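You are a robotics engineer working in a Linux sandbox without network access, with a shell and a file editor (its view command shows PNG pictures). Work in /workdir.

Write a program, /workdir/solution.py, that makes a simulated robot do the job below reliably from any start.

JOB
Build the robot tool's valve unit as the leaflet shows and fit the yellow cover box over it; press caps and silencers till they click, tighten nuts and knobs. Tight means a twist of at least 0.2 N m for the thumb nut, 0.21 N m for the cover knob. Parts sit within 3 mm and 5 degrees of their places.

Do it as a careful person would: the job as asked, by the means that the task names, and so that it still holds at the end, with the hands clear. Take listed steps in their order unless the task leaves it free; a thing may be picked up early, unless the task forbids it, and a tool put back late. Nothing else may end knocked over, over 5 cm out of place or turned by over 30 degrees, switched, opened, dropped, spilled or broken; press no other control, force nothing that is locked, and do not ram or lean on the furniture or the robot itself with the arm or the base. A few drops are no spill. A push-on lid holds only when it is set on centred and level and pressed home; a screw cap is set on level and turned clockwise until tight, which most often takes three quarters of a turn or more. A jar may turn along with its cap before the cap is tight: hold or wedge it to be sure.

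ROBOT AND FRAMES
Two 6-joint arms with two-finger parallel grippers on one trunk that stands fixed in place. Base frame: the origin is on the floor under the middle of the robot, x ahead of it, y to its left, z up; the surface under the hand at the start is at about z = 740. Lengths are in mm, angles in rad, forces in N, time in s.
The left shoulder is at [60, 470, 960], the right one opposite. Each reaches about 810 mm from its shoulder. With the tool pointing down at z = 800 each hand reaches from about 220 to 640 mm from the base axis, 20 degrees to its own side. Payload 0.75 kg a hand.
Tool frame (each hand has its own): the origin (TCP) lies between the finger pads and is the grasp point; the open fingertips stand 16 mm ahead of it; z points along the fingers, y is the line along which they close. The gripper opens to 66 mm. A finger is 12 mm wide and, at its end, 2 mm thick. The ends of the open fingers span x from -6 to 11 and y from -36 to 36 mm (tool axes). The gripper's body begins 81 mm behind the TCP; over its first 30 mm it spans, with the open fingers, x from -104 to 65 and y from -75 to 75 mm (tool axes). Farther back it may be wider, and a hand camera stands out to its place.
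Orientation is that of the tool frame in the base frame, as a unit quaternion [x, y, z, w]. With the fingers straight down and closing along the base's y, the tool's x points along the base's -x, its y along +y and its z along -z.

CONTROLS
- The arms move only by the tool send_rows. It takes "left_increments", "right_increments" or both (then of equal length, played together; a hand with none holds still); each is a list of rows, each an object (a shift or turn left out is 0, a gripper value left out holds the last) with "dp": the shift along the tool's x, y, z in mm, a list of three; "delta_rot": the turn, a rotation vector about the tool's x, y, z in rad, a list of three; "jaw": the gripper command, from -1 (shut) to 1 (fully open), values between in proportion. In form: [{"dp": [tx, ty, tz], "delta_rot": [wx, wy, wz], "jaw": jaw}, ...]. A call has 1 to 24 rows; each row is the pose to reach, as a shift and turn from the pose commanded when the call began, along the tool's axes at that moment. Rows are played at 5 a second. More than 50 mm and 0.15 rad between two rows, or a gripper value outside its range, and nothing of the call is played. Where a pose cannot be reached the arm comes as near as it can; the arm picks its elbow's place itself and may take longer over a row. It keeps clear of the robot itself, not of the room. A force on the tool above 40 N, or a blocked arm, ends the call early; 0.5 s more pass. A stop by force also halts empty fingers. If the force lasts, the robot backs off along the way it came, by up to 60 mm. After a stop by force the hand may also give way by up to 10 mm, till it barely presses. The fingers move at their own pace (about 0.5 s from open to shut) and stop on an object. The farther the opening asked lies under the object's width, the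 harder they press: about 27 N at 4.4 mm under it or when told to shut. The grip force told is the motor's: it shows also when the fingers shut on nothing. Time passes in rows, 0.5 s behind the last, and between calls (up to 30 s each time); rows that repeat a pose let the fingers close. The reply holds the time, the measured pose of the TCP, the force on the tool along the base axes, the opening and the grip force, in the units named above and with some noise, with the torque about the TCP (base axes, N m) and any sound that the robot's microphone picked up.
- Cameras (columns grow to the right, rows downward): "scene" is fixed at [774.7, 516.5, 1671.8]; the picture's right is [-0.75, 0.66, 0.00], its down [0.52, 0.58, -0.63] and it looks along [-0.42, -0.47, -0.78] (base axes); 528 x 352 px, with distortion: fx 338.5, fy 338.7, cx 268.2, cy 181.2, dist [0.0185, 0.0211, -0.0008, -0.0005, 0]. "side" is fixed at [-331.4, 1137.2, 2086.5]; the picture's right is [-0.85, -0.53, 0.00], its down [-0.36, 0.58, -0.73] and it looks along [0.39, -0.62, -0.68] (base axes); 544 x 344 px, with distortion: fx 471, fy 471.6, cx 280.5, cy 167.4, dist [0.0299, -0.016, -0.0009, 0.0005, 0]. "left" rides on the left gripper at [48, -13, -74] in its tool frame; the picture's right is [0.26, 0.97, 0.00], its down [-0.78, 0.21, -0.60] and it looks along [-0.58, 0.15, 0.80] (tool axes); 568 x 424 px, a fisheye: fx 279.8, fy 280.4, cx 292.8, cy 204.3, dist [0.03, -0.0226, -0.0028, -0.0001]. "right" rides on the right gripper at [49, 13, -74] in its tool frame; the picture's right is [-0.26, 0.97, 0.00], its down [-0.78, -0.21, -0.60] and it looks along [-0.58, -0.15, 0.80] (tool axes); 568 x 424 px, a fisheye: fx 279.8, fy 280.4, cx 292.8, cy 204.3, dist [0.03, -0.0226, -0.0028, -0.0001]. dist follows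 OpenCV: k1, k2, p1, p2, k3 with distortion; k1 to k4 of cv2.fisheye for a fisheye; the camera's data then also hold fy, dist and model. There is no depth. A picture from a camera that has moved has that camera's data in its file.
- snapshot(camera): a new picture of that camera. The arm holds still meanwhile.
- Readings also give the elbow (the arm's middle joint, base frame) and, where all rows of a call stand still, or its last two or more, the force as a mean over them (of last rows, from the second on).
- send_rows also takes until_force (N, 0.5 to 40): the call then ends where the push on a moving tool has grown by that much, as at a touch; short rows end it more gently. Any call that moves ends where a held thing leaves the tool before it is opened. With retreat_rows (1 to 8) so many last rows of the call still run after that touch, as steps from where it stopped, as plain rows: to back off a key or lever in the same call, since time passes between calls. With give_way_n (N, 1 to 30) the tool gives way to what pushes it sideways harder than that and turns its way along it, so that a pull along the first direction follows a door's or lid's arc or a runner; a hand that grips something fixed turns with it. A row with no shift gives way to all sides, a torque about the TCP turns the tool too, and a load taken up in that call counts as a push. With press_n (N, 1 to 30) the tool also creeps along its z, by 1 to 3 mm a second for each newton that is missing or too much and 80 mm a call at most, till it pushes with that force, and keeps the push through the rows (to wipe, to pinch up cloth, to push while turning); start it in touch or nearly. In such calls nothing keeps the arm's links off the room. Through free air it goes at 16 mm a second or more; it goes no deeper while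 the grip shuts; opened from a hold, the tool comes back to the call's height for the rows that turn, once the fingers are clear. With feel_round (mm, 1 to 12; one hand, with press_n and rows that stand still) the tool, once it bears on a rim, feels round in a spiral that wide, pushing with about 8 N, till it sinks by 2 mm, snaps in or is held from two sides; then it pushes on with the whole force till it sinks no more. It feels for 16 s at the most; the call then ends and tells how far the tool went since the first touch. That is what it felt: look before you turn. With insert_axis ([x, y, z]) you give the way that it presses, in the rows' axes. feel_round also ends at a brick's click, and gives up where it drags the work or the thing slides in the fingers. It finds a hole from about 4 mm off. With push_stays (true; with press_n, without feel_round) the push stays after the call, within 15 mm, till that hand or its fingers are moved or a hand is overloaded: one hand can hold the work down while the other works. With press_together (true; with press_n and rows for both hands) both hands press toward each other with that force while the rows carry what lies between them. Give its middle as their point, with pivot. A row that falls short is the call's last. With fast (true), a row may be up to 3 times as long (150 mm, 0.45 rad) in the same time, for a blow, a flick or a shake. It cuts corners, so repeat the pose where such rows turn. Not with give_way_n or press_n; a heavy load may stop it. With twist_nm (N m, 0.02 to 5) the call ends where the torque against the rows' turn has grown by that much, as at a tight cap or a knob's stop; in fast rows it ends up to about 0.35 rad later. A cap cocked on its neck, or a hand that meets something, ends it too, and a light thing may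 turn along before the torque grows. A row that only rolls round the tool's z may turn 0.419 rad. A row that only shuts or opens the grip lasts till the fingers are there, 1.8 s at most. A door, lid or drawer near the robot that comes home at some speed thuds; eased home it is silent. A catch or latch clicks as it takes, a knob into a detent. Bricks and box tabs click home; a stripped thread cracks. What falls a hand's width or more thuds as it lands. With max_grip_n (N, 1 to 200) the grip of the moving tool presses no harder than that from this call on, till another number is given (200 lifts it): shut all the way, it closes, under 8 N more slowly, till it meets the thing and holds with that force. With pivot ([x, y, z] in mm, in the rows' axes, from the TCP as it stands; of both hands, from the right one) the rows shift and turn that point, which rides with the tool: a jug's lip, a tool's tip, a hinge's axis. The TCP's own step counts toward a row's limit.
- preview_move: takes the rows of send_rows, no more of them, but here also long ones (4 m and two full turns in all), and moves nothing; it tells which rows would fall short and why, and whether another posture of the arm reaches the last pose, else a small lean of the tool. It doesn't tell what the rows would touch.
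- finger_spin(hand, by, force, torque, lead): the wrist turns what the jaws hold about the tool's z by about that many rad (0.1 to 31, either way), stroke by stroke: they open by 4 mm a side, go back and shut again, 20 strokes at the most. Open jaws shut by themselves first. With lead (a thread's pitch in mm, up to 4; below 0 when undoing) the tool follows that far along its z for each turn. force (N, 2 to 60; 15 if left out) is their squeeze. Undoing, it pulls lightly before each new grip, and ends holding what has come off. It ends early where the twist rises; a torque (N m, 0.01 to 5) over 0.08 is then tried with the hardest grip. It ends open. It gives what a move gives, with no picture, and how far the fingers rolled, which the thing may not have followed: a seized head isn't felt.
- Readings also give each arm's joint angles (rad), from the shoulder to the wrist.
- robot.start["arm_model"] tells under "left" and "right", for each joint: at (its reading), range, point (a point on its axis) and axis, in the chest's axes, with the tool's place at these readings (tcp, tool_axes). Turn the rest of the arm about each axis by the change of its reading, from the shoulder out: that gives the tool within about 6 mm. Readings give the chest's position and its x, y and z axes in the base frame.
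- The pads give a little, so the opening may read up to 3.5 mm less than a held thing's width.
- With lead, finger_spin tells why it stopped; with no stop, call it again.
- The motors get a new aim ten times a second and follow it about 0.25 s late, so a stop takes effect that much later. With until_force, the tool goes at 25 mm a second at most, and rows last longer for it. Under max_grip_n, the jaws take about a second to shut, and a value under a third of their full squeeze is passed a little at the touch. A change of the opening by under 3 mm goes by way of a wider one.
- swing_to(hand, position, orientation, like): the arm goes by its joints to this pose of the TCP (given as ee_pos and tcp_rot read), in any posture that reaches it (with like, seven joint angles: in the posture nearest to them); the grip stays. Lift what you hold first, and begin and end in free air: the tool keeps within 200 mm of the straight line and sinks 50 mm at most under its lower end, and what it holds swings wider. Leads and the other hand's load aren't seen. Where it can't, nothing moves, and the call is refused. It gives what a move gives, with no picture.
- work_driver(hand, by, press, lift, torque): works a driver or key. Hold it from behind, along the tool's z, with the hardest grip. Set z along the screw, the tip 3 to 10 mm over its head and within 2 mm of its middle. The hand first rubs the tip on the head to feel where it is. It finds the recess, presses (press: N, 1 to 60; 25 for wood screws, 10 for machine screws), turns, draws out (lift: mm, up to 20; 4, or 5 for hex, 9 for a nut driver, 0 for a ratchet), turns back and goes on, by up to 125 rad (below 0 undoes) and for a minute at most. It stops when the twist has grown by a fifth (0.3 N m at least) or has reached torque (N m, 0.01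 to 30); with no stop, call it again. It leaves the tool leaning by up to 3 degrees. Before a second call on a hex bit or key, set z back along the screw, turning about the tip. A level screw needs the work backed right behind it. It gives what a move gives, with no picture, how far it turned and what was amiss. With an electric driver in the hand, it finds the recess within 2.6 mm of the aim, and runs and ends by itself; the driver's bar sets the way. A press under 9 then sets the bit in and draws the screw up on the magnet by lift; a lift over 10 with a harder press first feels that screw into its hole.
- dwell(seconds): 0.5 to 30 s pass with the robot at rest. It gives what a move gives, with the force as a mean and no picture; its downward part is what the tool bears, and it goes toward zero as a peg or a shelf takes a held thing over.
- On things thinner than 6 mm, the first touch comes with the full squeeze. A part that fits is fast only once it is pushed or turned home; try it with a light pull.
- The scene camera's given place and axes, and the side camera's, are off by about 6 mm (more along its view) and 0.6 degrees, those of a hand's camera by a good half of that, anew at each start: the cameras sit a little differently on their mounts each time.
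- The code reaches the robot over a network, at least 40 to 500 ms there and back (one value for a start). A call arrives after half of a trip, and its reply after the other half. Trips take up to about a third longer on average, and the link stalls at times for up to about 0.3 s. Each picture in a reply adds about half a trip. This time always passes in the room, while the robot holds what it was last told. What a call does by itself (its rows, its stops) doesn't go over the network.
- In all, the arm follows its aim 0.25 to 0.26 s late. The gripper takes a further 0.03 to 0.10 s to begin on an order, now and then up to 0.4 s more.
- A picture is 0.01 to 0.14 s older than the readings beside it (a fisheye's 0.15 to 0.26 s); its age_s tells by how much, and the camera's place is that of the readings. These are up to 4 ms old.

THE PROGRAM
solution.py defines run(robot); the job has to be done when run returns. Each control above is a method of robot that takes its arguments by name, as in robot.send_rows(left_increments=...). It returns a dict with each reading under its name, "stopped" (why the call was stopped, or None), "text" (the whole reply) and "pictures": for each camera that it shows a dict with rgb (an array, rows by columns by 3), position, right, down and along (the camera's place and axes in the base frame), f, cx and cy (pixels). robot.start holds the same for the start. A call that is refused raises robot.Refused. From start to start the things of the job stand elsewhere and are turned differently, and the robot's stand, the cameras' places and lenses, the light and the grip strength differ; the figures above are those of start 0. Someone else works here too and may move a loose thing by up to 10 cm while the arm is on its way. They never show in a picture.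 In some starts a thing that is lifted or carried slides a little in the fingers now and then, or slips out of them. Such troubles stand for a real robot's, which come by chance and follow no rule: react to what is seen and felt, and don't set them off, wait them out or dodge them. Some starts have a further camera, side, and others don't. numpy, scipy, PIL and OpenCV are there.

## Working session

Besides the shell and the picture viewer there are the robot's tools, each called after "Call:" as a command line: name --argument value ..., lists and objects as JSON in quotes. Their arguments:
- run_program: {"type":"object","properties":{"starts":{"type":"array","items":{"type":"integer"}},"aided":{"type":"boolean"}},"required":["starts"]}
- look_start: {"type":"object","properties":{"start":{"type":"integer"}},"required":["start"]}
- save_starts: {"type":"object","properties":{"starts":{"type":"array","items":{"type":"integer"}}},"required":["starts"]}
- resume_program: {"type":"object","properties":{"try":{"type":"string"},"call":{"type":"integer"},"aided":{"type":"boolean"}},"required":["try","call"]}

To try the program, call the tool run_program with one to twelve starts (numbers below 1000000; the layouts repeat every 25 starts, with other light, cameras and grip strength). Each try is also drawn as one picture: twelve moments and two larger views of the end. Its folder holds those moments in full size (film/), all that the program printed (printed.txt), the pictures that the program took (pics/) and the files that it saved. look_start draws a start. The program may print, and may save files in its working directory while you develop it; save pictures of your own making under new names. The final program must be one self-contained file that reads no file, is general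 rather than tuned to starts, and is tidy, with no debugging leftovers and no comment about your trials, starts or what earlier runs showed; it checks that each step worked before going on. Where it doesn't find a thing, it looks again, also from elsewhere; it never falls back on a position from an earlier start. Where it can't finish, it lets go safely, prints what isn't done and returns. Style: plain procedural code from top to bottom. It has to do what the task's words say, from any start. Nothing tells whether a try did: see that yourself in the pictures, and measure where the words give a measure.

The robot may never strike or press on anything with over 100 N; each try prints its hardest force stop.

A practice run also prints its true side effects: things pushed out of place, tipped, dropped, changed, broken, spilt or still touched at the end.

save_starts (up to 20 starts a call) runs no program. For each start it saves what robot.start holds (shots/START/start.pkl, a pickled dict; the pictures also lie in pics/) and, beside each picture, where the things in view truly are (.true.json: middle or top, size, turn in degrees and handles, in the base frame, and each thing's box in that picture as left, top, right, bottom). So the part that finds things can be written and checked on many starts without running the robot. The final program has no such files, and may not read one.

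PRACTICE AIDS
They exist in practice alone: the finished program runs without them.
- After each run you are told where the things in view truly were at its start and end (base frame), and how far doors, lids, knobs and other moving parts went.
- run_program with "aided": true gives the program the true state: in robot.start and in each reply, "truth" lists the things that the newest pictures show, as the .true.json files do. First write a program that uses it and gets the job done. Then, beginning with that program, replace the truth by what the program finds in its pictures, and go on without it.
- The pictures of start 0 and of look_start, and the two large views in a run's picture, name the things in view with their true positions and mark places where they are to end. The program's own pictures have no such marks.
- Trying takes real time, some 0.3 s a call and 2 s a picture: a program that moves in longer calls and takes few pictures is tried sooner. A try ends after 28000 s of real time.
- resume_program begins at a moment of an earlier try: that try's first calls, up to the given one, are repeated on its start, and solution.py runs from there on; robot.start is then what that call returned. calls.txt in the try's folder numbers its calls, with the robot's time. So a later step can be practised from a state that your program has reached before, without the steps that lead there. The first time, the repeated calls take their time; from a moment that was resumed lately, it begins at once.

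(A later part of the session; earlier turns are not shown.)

```bash
cd /workdir; cat src/f_plan.py src/g_survey.py
```

```text
# ------------------------------------------------------------------ keeping clear of things

MAP_LOW, MAP_SHAPE = np.array([40.0, -790]), (900, 1580)
MARGINS = (0, 1, 2, 4, 7, 12, 18)
PARKED = dict(left=tool_pose((290, 500, 1010)), right=tool_pose((290, -500, 1010)))


def scene_of(job, *without):
    """Everything that stands on the table, as (model, pose)."""
    scene = [(FIXTURE, job["fixture"])] + job["others"]
    return scene + [(part["kind"]["model"], part["pose"]) for part in job["parts"] if not any(part is one for one in without)]


def height_map(scene):
    """For every square mm of the table, how high a point must be to keep each of the margins."""
    top = np.zeros(MAP_SHAPE, np.int16)
    for model, frame in scene:
        for piece in model:
            corners = carry(frame, piece["corners"])[:, :2] - MAP_LOW
            low, high = np.clip([corners.min(0), corners.max(0) + 1], 0, MAP_SHAPE).astype(int)
            cells = np.moveaxis(np.mgrid[low[0]:high[0], low[1]:high[1]], 0, -1) + MAP_LOW
            normals = piece["planes"][:, :3] @ frame[:3, :3].T
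            rise = np.where(abs(normals[:, 2]) < 1e-6, 1e-6, normals[:, 2])
            heights = (normals @ frame[:3, 3] - piece["planes"][:, 3] - cells @ normals[:, :2].T) / rise - TABLE_Z
            roof, floor = heights[..., rise > 0].min(-1), heights[..., rise < 0].max(-1)
            patch = top[low[0]:high[0], low[1]:high[1]]
            patch[:] = np.maximum(patch, np.where(roof >= floor, 4 * roof, 0))
    levels = []
    for margin in range(MARGINS[-1] + 1):
        if margin in MARGINS:
            levels.append(top + (2 if margin < 10 else 4) * margin)
        top = cv2.dilate(top, cv2.getStructuringElement(cv2.MORPH_RECT if margin % 2 else cv2.MORPH_CROSS, (3, 3)))
    return np.array(levels)


def room(heights, points):
    """For sets of points (set, xyz, point): the widest of the margins that all of a set keep; -1 where one touches."""
    row, column = (np.clip(points[:, k] - float(MAP_LOW[k] - 0.5), 0, MAP_SHAPE[k] - 1).astype(np.int32) for k in (0, 1))
    cells, rises, flat = row * MAP_SHAPE[1] + column, 4 * (points[:, 2] - TABLE_Z), heights.reshape(len(MARGINS), -1)
    near = np.nonzero(flat[-1].take(cells) > rises)
    kept = np.full(len(points), len(MARGINS))
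    np.minimum.at(kept, near[0], (flat.take(cells[near], 1) <= rises[near]).sum(0))
    return np.array((-1,) + MARGINS)[kept]


def hand_points(opening):
    """Points all over the hand in the tool frame; its body is taken a little larger than it is."""
    tips = fingers(opening)[::3]
    body = [box((-34, 32), (-79, 79), (-104, -77), BLACK), box((-38, 38), (-40, 40), (-235, -104), BLACK),
            box((-108, -38), (-38, 38), (-150, -101), BLACK), box((32, 67), (-28, 28), (-102, -72), BLACK),
            box((-31, 34), (-opening / 2 - 29, opening / 2 + 29), (-77, -42), BLACK)]
    return np.concatenate([piece["points"] for piece in tips] + [skin(tips, 4.5)["points"], skin(body, 8)["points"]]
                          + [piece["points"][::3] for piece in body])


def hand_room(arm, heights, frames, opening, load=np.zeros((0, 3)), thinning=1):
    """The margin that hand, forearm and load keep at each of these tool poses."""
    own = np.float32(np.concatenate([hand_points(round(opening))[::thinning], load]).T)
    around = np.array([(0, 0, -40), (25, 25, -30), (25, -25, -30), (-25, 25, -30), (-25, -25, -30)])
    joints = joints_at(arm["hand"], frames)
    along = (about(2, joints[:, 0]) @ about(1, joints[:, 1] + joints[:, 2]))[..., 2:]
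    forearm = frames[:, :3, 3:] - HAND_LENGTH * frames[:, :3, 2:3] - along * np.arange(0, 240, 15)
    found = [np.zeros(0)]
    for first in range(0, len(frames), 30 * thinning):
        some = slice(first, first + 30 * thinning)
        hand = np.float32(frames[some, :3, :3]) @ own + np.float32(frames[some, :3, 3:])
        found.append(room(heights, np.concatenate([hand] + [np.float32(forearm[some] + step[:, None]) for step in around], 2)))
    return np.concatenate(found)


def route(arm, heights, goal, lowest=0):
    """A way to a pose: up, across as low as is safe, and down. None where there is none."""
    held, opening, load = arm["held"], OPEN, np.zeros((0, 3))
    if held:
        opening, load = arm["width"], carry(held["in_hand"], np.concatenate([held["kind"]["skin"]["points"], held["kind"]["corners"]]))
        load = np.concatenate([load, load - 0.15 * np.ptp(held["kind"]["corners"][:, 2]) * held["in_hand"][:3, 2]])
    start, best = tool_of(arm), (0, None)
    for level in range(max(lowest, 790), 1100, 30):
        high = [within_reach(arm, shifted(end, Z * (level - end[2, 3]))) if level > end[2, 3] + 8 else end for end in (start, goal)]
        across = between(arm, *high)
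        up = straight(start, high[0], 25) + [high[0]] if high[0] is not start else []
        down = [high[1]] + straight(high[1], goal, 25) if high[1] is not goal else []
        path = np.array(up + across + down)
        slanted = [step for step in up + down if min(length(step[:2, 3] - end[:2, 3]) for end in (start, goal)) > 6]
        margin = hand_room(arm, heights, np.array(between(arm, *high, 14) + slanted), opening, load).min()
        if slack(arm, path).min() > min(0.005, slack(arm, start)) and margin > best[0]:
            best = (margin, list(path))
        if best[0] == MARGINS[-1]:
            break
    return best[1]


def whole_arm(arm, joints):
    upper, shoulder = about(2, joints[0]) @ about(1, joints[1]), SHOULDER[arm["hand"]]
    return [(UPPER_LIMB, pose(shoulder, upper)), (LOWER_LIMB, pose(shoulder + upper @ UPPER_ARM, upper @ about(1, joints[2]))),
            (WHOLE_HAND, tool_of(arm, joints))]


def heights_for(job, arm):
    """The height map of all that an arm has to keep clear of, the other arm too."""
    other = job[other_hand(arm["hand"])]
    return height_map(scene_of(job, arm["held"]) + ([] if other["parked"] else whole_arm(other, other["joints"])))


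def travel(job, arm, goal, opening=None):
    """Takes the tool to a pose over the top of everything, the other arm out of the way; returns whether it got there."""
    other = job[other_hand(arm["hand"])]
    if not other["parked"] and goal is not PARKED[arm["hand"]] and not other["held"]:
        travel(job, other, PARKED[other["hand"]])
    heights = heights_for(job, arm)
    for lowest in (0, 0, 970, 1030):
        path = route(arm, heights, goal, lowest)
        if path is None:
            say("no route", goal[:3, 3])  # DEV
            return False
        arm["parked"] = False
        if not play(job, arm, path + path[-1:], opening)["stopped"] and length(tool_of(arm)[:3, 3] - goal[:3, 3]) < 25:
            arm["parked"] = goal is PARKED[arm["hand"]]
            return True
    return False


# ------------------------------------------------------------------ choosing grips

ROOM_COST = np.array([np.inf, 6.0, 2.5, 1.2, 0.5, 0.2, 0.0, 0.0])
TAKING, LEAVING = (16, 9), (10, 5)
REGRIP_COST = 5.0


def rise_for(kind, frame, tool):
    """How far above a grip the tool stops to look."""
    return max(carry(frame, kind["corners"])[:, 2].max() + 18 - carry(tool, (3, 0, 16))[2], 35)


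def grip_costs(arm, heights, kind, frame, fitting=False, thinning=1):
    """For each grip on a part at this pose: the least cost, and the tool pose, opening and stroke that go with it."""
    turns = ALL_TURNS if kind["round"] else kind["turns"]
    tools = frame @ turns @ np.array([grip["tool"] for grip in kind["grips"]])[:, None]
    above = tools + np.outer((0, 0, kind["approach"] if fitting else 50, 0), (0, 0, 0, 1))
    free, joints = np.minimum(slack(arm, tools), slack(arm, above)), joints_for(arm, above)
    lean, askew = np.arccos(np.clip(-tools[..., 2, 2], -1, 1)), abs(tools[..., 2, 1])
    allowed = [[grip["fits"] or not fitting] for grip in kind["grips"]] & (free > 0.03) & (askew < 0.5) & (lean < 68 * DEG)
    costs = np.where(allowed, (1 + 1.8 * fitting) * (lean / (40 * DEG)) ** 2, np.inf)
    costs += 3 * askew + 8 * np.maximum(0.15 - free, 0) + (3 + 2.5 * kind["weight"]) * np.maximum(0.9 - joints[..., 2], 0)
    widths = np.array([grip["width"] for grip in kind["grips"]])[:, None] + np.zeros(costs.shape)
    extra, openings, strokes = np.full(costs.shape, np.inf), np.zeros(costs.shape), np.zeros(costs.shape)
    for rank, spare in enumerate(LEAVING if fitting else TAKING):
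        for width in np.unique(widths):
            some = np.isfinite(costs) & (widths == width) & (extra > 0.6 * rank)
            opening = min(width + spare, OPEN)
            margins = hand_room(arm, heights, tools[some], opening, thinning=thinning)
            tight = ROOM_COST[np.searchsorted((-1,) + MARGINS, margins)] + 0.6 * rank
            openings[some] = np.where(tight < extra[some], opening, openings[some])
            extra[some] = np.minimum(tight, extra[some])
    if fitting and kind["fixing"] == "screw":
        usable = unbroken = (free > 0.12) & (extra < 1.5)
        for step in range(1, len(turns)):
            unbroken = unbroken & np.roll(usable, step, 1)
            strokes += unbroken * 2 * np.pi / len(turns)
        costs += np.where(strokes > 0.7, 7 / (strokes + 1e-9), np.inf)
    else:
        costs += 0.15 * abs(joints[..., 5])
    each, best = np.arange(len(costs)), np.argmin(costs + extra, 1)
    return dict(cost=(costs + extra)[each, best], tool=tools[each, best], opening=openings[each, best], stroke=strokes[each, best])


def free_spots(heights, part):
    """Poses in which a part could rest on open table, upright or as it lies now, where both arms reach well."""
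    kind = part["kind"]
    open_table = cv2.distanceTransform((heights[0] == 0).astype(np.uint8), cv2.DIST_L2, 3)
    spots = np.mgrid[220:620:10, -430:500:10].reshape(2, -1).T
    far = np.max([np.linalg.norm(spots - SHOULDER[hand][:2], axis=1) for hand in HANDS], 0)
    handy = np.minimum(open_table[tuple((spots - MAP_LOW).astype(int).T)], 60) - 0.12 * np.maximum(far, 560)
    choices = [(np.eye(4), [0] if kind["round"] else np.arange(0, 360 / len(kind["turns"]), 30))]
    lying = [rest for rest in kind["rests"] if abs(rest[2, 2]) < 0.2]
    if lying and part["pose"][2, 2] < 0.9:
        choices.append((max(lying, key=lambda rest: rest[2, :3] @ part["pose"][2, :3]), np.arange(0, 360, 30)))
    frames = []
    for rest, yaws in choices:
        for yaw in yaws:
            frame = spin(Z, yaw * DEG) @ rest
            foot = (carry(frame, kind["skin"]["points"])[:, :2] + (spots - MAP_LOW)[:, None]).astype(np.int32)
            merit = np.where(open_table[foot[..., 0], foot[..., 1]].min(1) > 12, handy, -np.inf)
            for _ in range(max(4, 12 // len(yaws))):
                if np.isfinite(merit.max()):
                    spot = spots[np.argmax(merit)]
                    frames.append(shifted(frame, (*spot, TABLE_Z)))
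                    merit[np.linalg.norm(spots - spot, axis=1) < 55] = -np.inf
    return frames


def plan_move(job, part, seat, regrips=True, aside=False):
    """The best next move for a part: straight to its seat, or to a spot from which new grips get it there."""
    kind, heights = part["kind"], height_map(scene_of(job, part))
    holding = np.array([[job[hand]["held"] is part] for hand in HANDS])
    if holding.any():
        kind = dict(kind, grips=kind["grips"] + [dict(tool=inverse(part["in_hand"]), width=part["width"], cost=0.0, fits=True)])

    def grips_at(frame, fitting=False, thinning=1):
        both = [grip_costs(job[hand], heights, kind, frame, fitting, thinning) for hand in HANDS]
        return dict({key: np.array([each[key] for each in both]) for key in both[0]}, frame=frame, rough=thinning > 1)

    own = np.array([grip["cost"] for grip in kind["grips"]])
    source, ends = grips_at(part["pose"]), [grips_at(job["fixture"] @ seat, True)]
    taking = source["cost"] + own + [[0.3 * job[hand]["parked"]] for hand in HANDS]
    if holding.any():
        taking = np.where(holding & (np.arange(len(own)) == len(own) - 1), 0, np.inf)
    if aside or regrips and (taking + ends[0]["cost"]).min() > taking.min() + ends[0]["cost"].min() + REGRIP_COST + 1:
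        ends += [grips_at(spot, thinning=13) for spot in free_spots(heights, part)]
    while True:
        costs = np.array([end["cost"] for end in ends])
        onward = np.r_[0, np.full(len(ends) - 1, np.inf)][:, None, None]
        for _ in range(3):
            onward[1:] = (costs[1:] + own + (costs + onward).min(0)).min((1, 2), keepdims=True, initial=np.inf) + REGRIP_COST
        onward[0] = np.inf if aside else 0
        total = taking + costs + onward
        end, hand, grip = np.unravel_index(np.argmin(total), total.shape)
        if not ends[end]["rough"]:
            break
        ends[end] = grips_at(ends[end]["frame"])
    held = part["in_hand"] if holding.any() else inverse(source["tool"][hand, grip]) @ part["pose"]
    return dict(cost=total.min(), arm=job[HANDS[hand]], part=part, grip=inverse(held), width=kind["grips"][grip]["width"],
                origin=part["pose"], final=end == 0, opening=source["opening"][hand, grip], seat=ends[end]["tool"][hand, grip] @ held,
                release=ends[end]["opening"][hand, grip], stroke=ends[end]["stroke"][hand, grip],
                least=(taking.min(1), ends[0]["cost"].min(1)),  # DEV
                )


def best_move(job, kind, seat):
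    """The cheapest move towards a seat among the loose parts of a kind, or None."""
    parts = [part for part in job["parts"] if part["kind"] is kind and not part["placed"]]
    for regrips, limit in ((False, REGRIP_COST + 2), (True, np.inf)):
        moves = [move for move in (plan_move(job, part, seat, regrips) for part in parts) if move["cost"] < limit]
        if moves:
            return min(moves, key=lambda each: each["cost"])
    return None


def knob_moves(job):
    """Moves that take the knobs from where the fitted cover would bar the way to them."""
    covered = dict(job, others=job["others"] + [(COVER["model"], job["fixture"] @ COVER["seats"][0])])
    for part, seat in zip([part for part in job["parts"] if part["kind"] is KNOB], KNOB["seats"]):
        heights = height_map(scene_of(covered, part))
        if min(grip_costs(job[hand], heights, KNOB, part["pose"])["cost"].min() for hand in HANDS) > 4:
            yield plan_move(job, part, seat, aside=True), seat

# ------------------------------------------------------------------ finding the fixture

FIXTURE_CENTRE = pose((0, 0, 45))


def guess_fixture(picture):
    """The fixture's rough place from the blue patch in a fixed camera's picture, or None."""
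    view = dict(pose=camera_pose(picture), model=picture["model"], dist=picture["dist"],
                focal=np.array([picture["f"], picture["fy"]]), centre=np.array([picture["cx"], picture["cy"]]))
    grid = np.moveaxis(np.mgrid[200:700:4, -450:450:4, 760:761], 0, -1)[:, :, 0].astype(float)
    colours = cv2.remap(picture["rgb"], project(view, grid).astype(np.float32), None, cv2.INTER_LINEAR).astype(float)
    blue = (colours[..., 2] > 1.25 * colours[..., 0]) & (colours[..., 2] > 1.1 * colours[..., 1]) & (colours[..., 2] > 40)
    cover = cv2.blur(blue.astype(np.float32), (51, 67), borderType=cv2.BORDER_CONSTANT)
    return grid[cover > 0.97 * cover.max()].mean(0) if cover.max() > 0.15 else None


def fit_roughly(view, model, frame, around, centre, prior, reach):
    """Like fit, for a model that may lie many pixels off."""
    shift, _ = best_shift(view, model, frame, around, reach)
    pixel = project(view, carry(frame, centre))
    aimed = turned(frame, np.cross(rays(view, pixel), rays(view, pixel + shift)), view["pose"][:3, 3])
    return fit(view, model, aimed, around, prior, (12, 7, 3.5, 2), frame)


def sight_fingers(job, view):
    """Learns how the camera sits on the hand from the fingers' outlines."""
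    arm = job[view["hand"]]
    model, tool = own_fingers(job, view)
    centre = pose(carry(inverse(tool), view["pose"][:3, 3]))
    prior = leeway(tool @ centre, 4.0, 0.5 * DEG)
    best = dict(share=0.0)
    for start in itertools.product((0, -3, 3), (0,), (0, -3, 3)):
        found = fit_roughly(view, model, tool @ pose(start), [], (0, 0, -15), prior, 24)
        best = max(best, found, key=lambda each: each["share"])
        if best["share"] > 0.75:
            break
    say("fingers", best["share"], best["count"], gaps(inverse(tool @ centre) @ best["pose"] @ centre))  # DEV
    if best["share"] > 0.6:
        arm["finger_sights"].append(sighting(best, view, centre, (0.5, 0.15 * DEG)))


def sight_fixture(job, view):
    """Adds the fixture, as this picture shows it, to the calibration; returns whether it was found."""
    arm = job[view["hand"]]
    found = fit_roughly(view, FIXTURE, job["fixture"], [own_fingers(job, view)], (0, 0, 30),
                        leeway(job["fixture"] @ FIXTURE_CENTRE, 25, 4 * DEG), 21 if arm["sights"] else 54)
    say("fixture", found["share"], found["count"], gaps(inverse(job["fixture"] @ FIXTURE_CENTRE) @ found["pose"] @ FIXTURE_CENTRE) / [1, 1, 1, DEG, DEG, DEG])  # DEV
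    if found["share"] < 0.55 or found["count"] < 200:
        return False
    arm["sights"].append(sighting(found, view, FIXTURE_CENTRE, (0.25, 0.05 * DEG)))
    calibrate(job)
    return True


def aimed_at(arm, target, distance, yaw, tilt, slant=0.3):
    """The tool pose that shows a point at a distance, slant rad from the tool's z, in the clear above the fingers."""
    turn = tool_pose((0, 0, 0), yaw, tilt)
    eye = arm["mount"][:3, 3]
    way = Z * np.cos(slant) - unit(eye * (1, 1, 0)) * np.sin(slant)
    return shifted(turn, target - carry(turn, eye + distance * way))


def bearing(arm, point):
    """The direction from the shoulder to a point."""
    out = point - SHOULDER[arm["hand"]]
    return np.arctan2(out[1], out[0])


def calibration_tour(job, arm):
    """Looks at the fixture from several sides, since only that shows the offsets of the joints."""
    views = []
    for yaw, tilt, distance in ((0, -8, 370), (20, 0, 320), (90, -5, 290), (100, 20, 300), (20, 30, 320), (-60, 15, 290)):
        middle = carry(job["fixture"], (0, 0, 40))
        goal = aimed_at(arm, middle, distance, bearing(arm, middle) + SIDE[arm["hand"]] * yaw * DEG, tilt * DEG, 0.27)
        if travel(job, arm, within_reach(arm, goal)):
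            views.append(look(job, arm))
            if len(arm["finger_sights"]) < 2:
                sight_fingers(job, views[-1])
            sight_fixture(job, views[-1])
    return views


SURVEY = dict(left=((110, 190), (110, 460), (-40, 520), (-40, 280), (-190, 150), (-190, 420)),
              right=((110, -110), (90, -350), (-190, -350), (-190, -100)))


def survey_tour(job, arm, height=1010, yaw=0.0):
    """Pictures of this arm's half of the table."""
    views = []
    for offset in SURVEY[arm["hand"]]:
        x, y = np.maximum(job["fixture"][:2, 3] + offset, (235, -np.inf))
        if travel(job, arm, within_reach(arm, tool_pose((x, y, height), yaw))):
            views.append(look(job, arm))
            if in_picture(views[-1], project(views[-1], job["fixture"][:3, 3]), 20):
                sight_fixture(job, views[-1])
    return views


def placed_anew(job, views):
    """The views with their cameras where the latest calibration puts them."""
    for view in views:
        arm = job[view["hand"]]
        view.update(pose=tool_of(arm, view["joints"]) @ mount_of(arm), span=table_span(job))
    return views
```

```bash
cd /workdir; cat src/i_handle.py src/j_run.py
```

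```text
# ------------------------------------------------------------------ seeing from close by

def fit_part(job, view, part, prior, reach, frame):
    around = [own_fingers(job, view)] + scene_of(job, part)
    found = fit_roughly(view, part["kind"]["model"], frame, around, part["kind"]["middle"], prior, reach)
    say("   fit", part["kind"]["name"], "%.2f" % found["share"], found["count"], gaps(inverse(prior["frame"]) @ found["pose"] @ inverse(frame) @ prior["frame"]) / UNITS, np.sqrt(np.diag(found["doubt"])) / UNITS)  # DEV
    trace_fit(view, part["kind"]["model"], found["pose"], around)  # DEV
    return found


def sight_part(job, view, part):
    """Measures a loose part anew; returns whether it is there."""
    kind = part["kind"]
    turning = len(kind["turns"]) < 24 or part["pose"][2, 2] < 0.9
    found = fit_part(job, view, part, standing_leeway(kind, part["pose"], 6, 1.2, 6 * DEG if turning else 0.001), 24, part["pose"])
    expect(job, view, scene_of(job, part))
    backing = support([view], kind["model"], found["pose"])
    say("   support %.2f" % (backing["total"] / (backing["area"] + 1)), backing["area"])  # DEV
    if found["share"] < 0.35 or backing["total"] < 0.3 * backing["area"]:
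        return False
    part["pose"] = found["pose"]
    return True


def sight_held(job, view, arm):
    """Measures how a part sits in the hand, in a picture of either hand's camera."""
    part, own = arm["held"], view["hand"] == arm["hand"]
    tool = own_fingers(job, view)[1] if own else tool_of(arm)
    prior = leeway(tool @ pose(PAD), (1.0, 0.7, 1.2) if own else 3, np.array([1.2, 3, 1.2]) * DEG)
    found = fit_part(job, view, part, prior, 12, tool @ part["as_taken"])
    if found["share"] < 0.6 or found["strayed"] > 4:
        prior = leeway(tool @ pose(PAD), (5, 1.0, 5) if own else 6, np.array([2, 12, 2]) * DEG)
        slid = fit_part(job, view, part, prior, 36, tool @ part["as_taken"])
        if slid["share"] > found["share"] + 0.05:
            found, part["as_taken"] = slid, inverse(tool) @ slid["pose"]
    if found["share"] > 0.4:
        part["in_hand"] = inverse(tool) @ found["pose"]
    part["pose"] = tool @ part["in_hand"]


def fixture_shift(job, view):
    """By what this very picture shows the fixture to be off."""
    around = [own_fingers(job, view)] + scene_of(job)[1:]
    prior = leeway(pose(view["pose"][:3, 3]), 2.5, 0.3 * DEG)
    found = fit_roughly(view, FIXTURE, job["fixture"], around, (0, 0, DECK), prior, 12)
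    say("   fixture", "%.2f" % found["share"], found["count"], gaps(inverse(prior["frame"]) @ found["pose"] @ inverse(job["fixture"]) @ prior["frame"]) / UNITS, np.sqrt(np.diag(found["doubt"])) / UNITS)  # DEV
    trace_fit(view, FIXTURE, found["pose"], around)  # DEV
    return found["pose"] @ inverse(job["fixture"]) if found["share"] > 0.45 and found["count"] > 60 else np.eye(4)


def sits_right(job, view, part):
    """Whether a part that was let go is in its place; where it is not, notes its pose."""
    shift = fixture_shift(job, view)
    seat = shift @ part["pose"]
    prior = leeway(pose(carry(seat, part["kind"]["middle"])), 4, 5 * DEG)
    found = fit_part(job, view, part, prior, 24, seat)
    off = gaps(inverse(prior["frame"]) @ found["pose"] @ inverse(seat) @ prior["frame"])
    sure = np.maximum(abs(off) - np.sqrt(np.diag(found["doubt"])), 0)
    if found["share"] > 0.45 and length(sure[:3]) < 2.5 and length(sure[3:5] if part["kind"]["round"] else sure[3:]) < 4 * DEG:
        return True
    part["pose"] = inverse(shift) @ found["pose"]
    return False


def search(job, arm, part):
    say("   LOST", part["kind"]["name"])  # DEV
    job["parts"] = [each for each in job["parts"] if each is not part]
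    views = []
    for yaw in (0, -0.6, 0.6):
        goal = aimed_at(arm, part["pose"][:3, 3], 330, bearing(arm, part["pose"][:3, 3]) + yaw, 0)
        if travel(job, arm, within_reach(arm, goal), OPEN):
            views.append(look(job, arm))
    for view in views:
        expect(job, view, scene_of(job))
    find_parts(job, views, (part["kind"],))


# ------------------------------------------------------------------ taking a part

def come_down(job, arm, goal, height, tolerance, opening=None):
    """Down to a height above a pose, again and again till it is right above it."""
    end = shifted(goal, Z * height)
    for _ in range(5):
        top = shifted(end, Z * max((tool_of(arm) - end)[2, 3], 4))
        play(job, arm, straight(tool_of(arm), top, 10) + [top] * 2 + straight(top, end, 10), opening)
        if length((tool_of(arm) - end)[:2, 3]) < tolerance and abs((tool_of(arm) - end)[2, 3]) < 2:
            break


def lower(job, arm, goal, pace, push):
    """Straight down from right above the goal, to end there with a push; returns the reply."""
    path = straight(shifted(goal, Z * (tool_of(arm) - goal)[2, 3]), goal, pace)
    return play(job, arm, path + [goal] * 2, push=[0] * len(path) + [push] * 2)


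def rise(job, arm, height):
    goal = within_reach(arm, shifted(tool_of(arm), Z * height), 0.01)
    play(job, arm, straight(tool_of(arm), goal, 12))


def let_go(job, arm, opening, height):
    arm["held"] = None
    set_fingers(job, arm, opening)
    rise(job, arm, height)


def viewpoint(arm, kind, frame, tool):
    """The pose above a grip from which the camera sees the whole part."""
    behind = carry(inverse(tool) @ frame, kind["corners"])[:, 0].max()
    hover = shifted(tool, Z * rise_for(kind, frame, tool))
    return within_reach(arm, shifted(hover, (unit(tool[:3, 0] * (1, 1, 0)) + Z) * max(behind - 45, 0)), 0.02)


def pick(job, move):
    """Takes a part; returns whether the hand holds it."""
    arm, part = move["arm"], move["part"]
    kind, planned = part["kind"], part["pose"]
    if not travel(job, arm, viewpoint(arm, kind, planned, planned @ move["grip"]), OPEN):
        return False
    if not sight_part(job, look(job, arm), part):
        search(job, arm, part)
        return False
    change = gaps(inverse(planned) @ part["pose"])
    if length(change[:3]) > 9 or length(change[3:]) > 12 * DEG:
        return False
    tool = part["pose"] @ move["grip"]
    come_down(job, arm, tool, rise_for(kind, part["pose"], tool) - 14, 1.6, move["opening"])
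    play(job, arm, straight(shifted(tool, Z * (tool_of(arm) - tool)[2, 3]), tool, 7))
    if length((tool_of(arm) - tool)[:3, 3]) > 1.8:
        play(job, arm, [tool], push=0)
    off = gaps(pose(-PAD) @ inverse(tool_of(arm)) @ tool @ pose(PAD))
    set_fingers(job, arm, 0)
    if not -4.5 < arm["width"] - move["width"] < 3:
        let_go(job, arm, move["opening"], 45)
        return False
    in_hand = pose(PAD + off[:3] * (1, 0, 1), Y * off[4]) @ pose(-PAD) @ inverse(move["grip"])
    arm["held"] = part
    part.update(in_hand=in_hand, as_taken=in_hand, width=arm["width"])
    rise(job, arm, 30)
    return True


# ------------------------------------------------------------------ fitting a part

TWIST = 0.32  # N m
PROBES = ((0, 0), (0, 0), (1.2, 1.2), (-1.2, -1.2))


def height_over(arm, seat):
    return (tool_of(arm) @ arm["held"]["in_hand"] - seat)[2, 3]


def aim_at_seat(job, move, eye):
    """Looks at the held part and the fixture; returns the seat as that picture shows it."""
    view = look(job, eye)
    sight_held(job, view, move["arm"])
    return fixture_shift(job, view) @ move["seat"]


def rub_in(job, arm, seat, goal, radii):
    """Rubs the held part round on what it has stuck on, in a widening spiral, for it to drop in; returns the reply."""
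    centre = shifted(goal, Z * ((tool_of(arm) - goal)[2, 3] - 2))
    path = [shifted(turned(centre, Z * 0.4 * DEG * radius * np.sin(1.5 * k), seat[:3, 3]), radius * np.array([np.cos(0.6 * k), np.sin(0.6 * k), 0]))
            for k, radius in enumerate(np.linspace(*radii, 21))]
    return play(job, arm, path + [centre] * 2, push=3)


def push_in(job, arm, seat, goal):
    """Lowers the held part from right above its seat all the way; returns whether it got there, or clicked if it should."""
    kind = arm["held"]["kind"]
    stage = (kind["entry"] - 6) * (kind["entry"] > 12)
    heard = lower(job, arm, shifted(goal, Z * stage), 3, 4)["text"]
    say("   left", (tool_of(arm) - goal)[:3, 3])  # DEV
    for radii in ((1, 3), (3, 5)):
        if "snap" not in heard and kind["entry"] + 4 > height_over(arm, seat) > kind["entry"] - 3:
            heard += rub_in(job, arm, seat, goal, radii)["text"]
            say("   left", (tool_of(arm) - goal)[:3, 3])  # DEV
    if 2 < height_over(arm, seat) < kind["entry"] - 2.5 and "snap" not in heard:
        heard += lower(job, arm, goal, 5, 4)["text"]
        say("   left", (tool_of(arm) - goal)[:3, 3])  # DEV
    if kind["fixing"] == "set":
        return height_over(arm, seat) < 3
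    for force in (12, 22):
        if "snap" not in heard and height_over(arm, seat) < kind["entry"] - 2.5:
            heard += play(job, arm, [goal] * 3, push=force)["text"]
            say("   left", (tool_of(arm) - goal)[:3, 3])  # DEV
    play(job, arm, [tool_of(arm)], push=0)
    return "snap" in heard


def seat_part(job, move):
    """Brings the held part into its seat, aiming anew where it sticks; returns whether it went in."""
    arm, part = move["arm"], move["part"]
    kind = part["kind"]
    for probe in PROBES:
        above = shifted(move["seat"] @ inverse(part["in_hand"]), Z * (kind["entry"] + 11))
        if play(job, arm, straight(tool_of(arm), above, 8))["short"]:
            return False
        seat = aim_at_seat(job, move, arm)
        goal = shifted(seat @ inverse(part["in_hand"]), (*probe, 0))
        if slack(arm, np.array([goal, shifted(goal, Z * kind["entry"])])).min() < 0:
            return False
        come_down(job, arm, goal, kind["entry"] + 2.5, 1.0)
        if start_thread(job, move, seat, goal) if kind["fixing"] == "screw" else push_in(job, arm, seat, goal):
            return True
    return False


# ------------------------------------------------------------------ screwing

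def is_fast(job, arm):
    """Whether what the fingers hold withstands a light pull."""
    start = tool_of(arm)
    play(job, arm, [shifted(start, Z * 3)] * 3, push=-7)
    say("   pulled up by %.1f" % (tool_of(arm) - start)[2, 3])  # DEV
    return (tool_of(arm) - start)[2, 3] < 3


def stroke(job, arm, start, axis, angle):
    """Turns the hand clockwise about a screw's axis; returns how far it got and whether the twist stopped it."""
    angles = np.linspace(0, angle, int(angle / 0.12) + 2)
    path = [turned(start, -Z * each, axis) for each in angles]
    twisted = "torque grew" in play(job, arm, path[1:], push=3, twist_nm=TWIST)["text"]
    return angles[np.argmin([length(turn_of(inverse(step) @ tool_of(arm))) for step in path])], twisted


def turn_back(job, arm, start, axis, angle):
    angles = np.linspace(angle, 0, int(angle / 0.36) + 2)
    play(job, arm, [shifted(turned(start, -Z * each, axis), Z * 4) for each in angles], fast=True)


def start_thread(job, move, seat, goal):
    """Sets the held part on its post and gives it a first turn; returns whether it has taken the thread."""
    arm, part, axis = move["arm"], move["part"], seat[:3, 3]
    lower(job, arm, shifted(goal, Z * (part["kind"]["entry"] - 3)), 3, 4)
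    say("   left", (tool_of(arm) - goal)[:3, 3])  # DEV
    height = height_over(arm, seat)
    start = shifted(seat @ inverse(part["in_hand"]), Z * height)
    angle, _ = stroke(job, arm, start, axis, move["stroke"])
    if not is_fast(job, arm):
        turn_back(job, arm, shifted(start, Z * 4), axis, angle)
        return False
    part.update(move=dict(move, seat=seat), top=min(height, part["kind"]["entry"]), angle=angle,
                sunk=part["kind"]["thread"][1] * angle / (2 * np.pi), tight=False)
    arm["held"] = None
    play(job, arm, [tool_of(arm)], push=0)
    return True


def screw_down(job, part, limit):
    """Screws a started part on by strokes, till it has sunk as far as the limit or the twist stops the hand twice running."""
    move, (depth, pitch) = part["move"], part["kind"]["thread"]
    arm, axis, stops, missed = move["arm"], move["seat"][:3, 3], 0, 0
    while stops < 2 and missed < 3 and part["sunk"] < limit - 0.05:
        start = shifted(move["seat"] @ move["grip"], Z * (part["top"] - min(part["sunk"], depth) - 1.5 * missed))
        set_fingers(job, arm, move["release"])
        turn_back(job, arm, start, axis, part["angle"])
        come_down(job, arm, start, 0, 1.5)
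        set_fingers(job, arm, 0)
        if abs(arm["width"] - part["width"]) > 3.5:
            part["angle"], missed = 0, missed + 1
            continue
        part["angle"], twisted = stroke(job, arm, start, axis, min(move["stroke"], (limit - part["sunk"]) / pitch * 2 * np.pi))
        part["sunk"] += max(pitch * part["angle"] / (2 * np.pi), 0.04)
        stops = stops + 1 if twisted and part["angle"] < 0.8 else int(twisted)
        say("   stroke %.2f" % part["angle"], twisted, "sunk %.1f" % part["sunk"], "height %.1f" % (tool_of(arm) - move["seat"] @ move["grip"])[2, 3])  # DEV
    part["tight"] = stops == 2 and part["sunk"] > 0.7 * depth


def tighten(job, part):
    """Goes back to a part that sits on its thread and tightens it; returns whether it is tight."""
    move = part["move"]
    if travel(job, move["arm"], shifted(move["seat"] @ move["grip"], Z * 35), move["release"]):
        come_down(job, move["arm"], move["seat"] @ move["grip"], 18, 2)
        part["angle"] = 0
        screw_down(job, part, part["sunk"] + 3)
        let_go(job, move["arm"], move["release"], 35)
    return part["tight"]


# ------------------------------------------------------------------ the cover

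def watch(job, arm):
    """Brings the free hand's camera to where it sees the fixture under the cover; returns whether it got there."""
    eye, middle = job[other_hand(arm["hand"])], carry(job["fixture"], (12, 0, 70))
    goals = np.array([aimed_at(eye, middle, distance, bearing(eye, middle) + yaw * DEG, tilt * DEG, 0.35)
                      for yaw in (0, 15, -15, 30, -30, 50, -50) for tilt in (45, 35, 55) for distance in (340, 380, 300, 430)])
    goals = goals[slack(eye, goals) > 0.08]
    goals = goals[hand_room(eye, heights_for(job, eye), goals, OPEN) == MARGINS[-1]]
    return any(travel(job, eye, goal, OPEN) for goal in goals[:4])


def seat_cover(job, move):
    """Lowers the cover over the unit as the other hand's camera shows them; returns whether it got there."""
    arm, part = move["arm"], move["part"]
    sight_held(job, look(job, arm), arm)
    eye = job[other_hand(arm["hand"])] if watch(job, arm) else arm
    for probe in PROBES:
        for _ in range(5):
            seat = aim_at_seat(job, move, eye)
            miss = (carry(part["pose"], COVER["corners"]) - carry(seat, COVER["corners"]))[:, :2]
            say("   miss %.1f" % abs(miss).max(), "height %.1f" % height_over(arm, seat))  # DEV
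            goal = shifted(seat @ inverse(part["in_hand"]), (*probe, 0))
            settled = height_over(arm, seat) < 30 and abs(miss).max() < 2.5
            come_down(job, arm, goal, 21, 0.7)
            if settled:
                break
        lower(job, arm, goal, 3, 5)
        seat = aim_at_seat(job, move, eye)
        say("   height %.1f" % height_over(arm, seat))  # DEV
        if height_over(arm, seat) < 3:
            return True
        rise(job, arm, 26 - height_over(arm, seat))
    return False


def put(job, move):
    """Sets the held part down where the move ends; returns whether the hand is rid of it."""
    arm, part = move["arm"], move["part"]
    kind, goal = part["kind"], move["seat"] @ inverse(part["in_hand"])
    if not travel(job, arm, shifted(goal, Z * (kind["approach"] if move["final"] else 26))):
        return False
    if move["final"]:
        part["placed"] = seat_cover(job, move) if kind is COVER else seat_part(job, move)
        if not part["placed"]:
            rise(job, arm, kind["approach"] - height_over(arm, move["seat"]))
            return False
        if kind["fixing"] == "screw":
            alone = kind is NUT and sum(each["kind"] is NUT and each["placed"] for each in job["parts"]) == 1
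            screw_down(job, part, kind["thread"][0] + (-0.6 if alone else 3))  # one tight nut alone would lever the bar up
    else:
        sight_held(job, look(job, arm), arm)
        goal = move["seat"] @ inverse(part["in_hand"])
        come_down(job, arm, goal, 5, 3)
        lower(job, arm, goal, 3, 4)
    part["pose"] = move["seat"]
    let_go(job, arm, move["release"], rise_for(kind, part["pose"], goal))
    if move["final"] and kind["fixing"] == "set":
        eye = job[other_hand(arm["hand"])]
        part["placed"] = sits_right(job, look(job, arm if eye["parked"] else eye), part)
    return True


def make_move(job, move, seat):
    """Takes a part and sets it down; where it does not go in, it is set aside, and where it slips, it is looked for."""
    arm, part = move["arm"], move["part"]
    trace_move(move)  # DEV
    try:
        if pick(job, move) and not put(job, move):
            aside = plan_move(job, part, seat, aside=True)
            trace_move(aside)  # DEV
            if not (np.isfinite(aside["cost"]) and put(job, aside)):
                put(job, dict(move, seat=move["origin"], final=False))
    except Slipped:
        say("   SLIPPED")  # DEV
        part["pose"], arm["held"] = tool_of(arm) @ part["in_hand"], None
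        part["pose"][2, 3] = TABLE_Z
        search(job, arm, part)


def install(job, kind, seat):
    """Brings a part of a kind to a seat, by way of the table where it needs a new grip; returns whether it is fitted."""
    for _ in range(8):
        move = best_move(job, kind, seat)
        if move is None:
            return False
        make_move(job, move, seat)
        if move["part"]["placed"]:
            return True
    return False

# ------------------------------------------------------------------ the job

def explore(robot):
    """Calibrates the arms and finds everything on the table."""
    job = dict(robot=robot, parts=[], **{hand: new_arm(robot.start, hand) for hand in HANDS})
    job["fixture_guess"] = guess_fixture(robot.start["pictures"]["scene"])
    job["fixture"] = pose((*job["fixture_guess"][:2], TABLE_Z))
    job["others"] = [(ROBOT_BASE, np.eye(4)), (UNEXPLORED, job["fixture"])]
    views = []
    for hand in HANDS:
        views += calibration_tour(job, job[hand]) + survey_tour(job, job[hand])
    find_fittings(job, placed_anew(job, views))
    for kinds in FAMILIES:
        find_parts(job, views, kinds)
    trace_parts(job)  # DEV
    return job


def assemble(job):
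    for kind in STEPS:
        if kind is COVER:
            for move, seat in knob_moves(job):
                if np.isfinite(move["cost"]):
                    make_move(job, move, seat)
        for seat in kind["seats"][sum(part["kind"] is kind and part["placed"] for part in job["parts"]):]:
            checkpoint(job)  # DEV
            if not install(job, kind, seat):
                print("Not done: the", kind["name"], "and all that follows it.")
                return
        for part in job["parts"]:
            if part["kind"] is kind and kind["fixing"] == "screw" and not (part["tight"] or tighten(job, part)):
                print("Not done: a", kind["name"], "is not tight.")


def run(robot):
    job = explore(robot)
    assemble(job)
    for hand in HANDS:
        travel(job, job[hand], PARKED[hand], OPEN)
```

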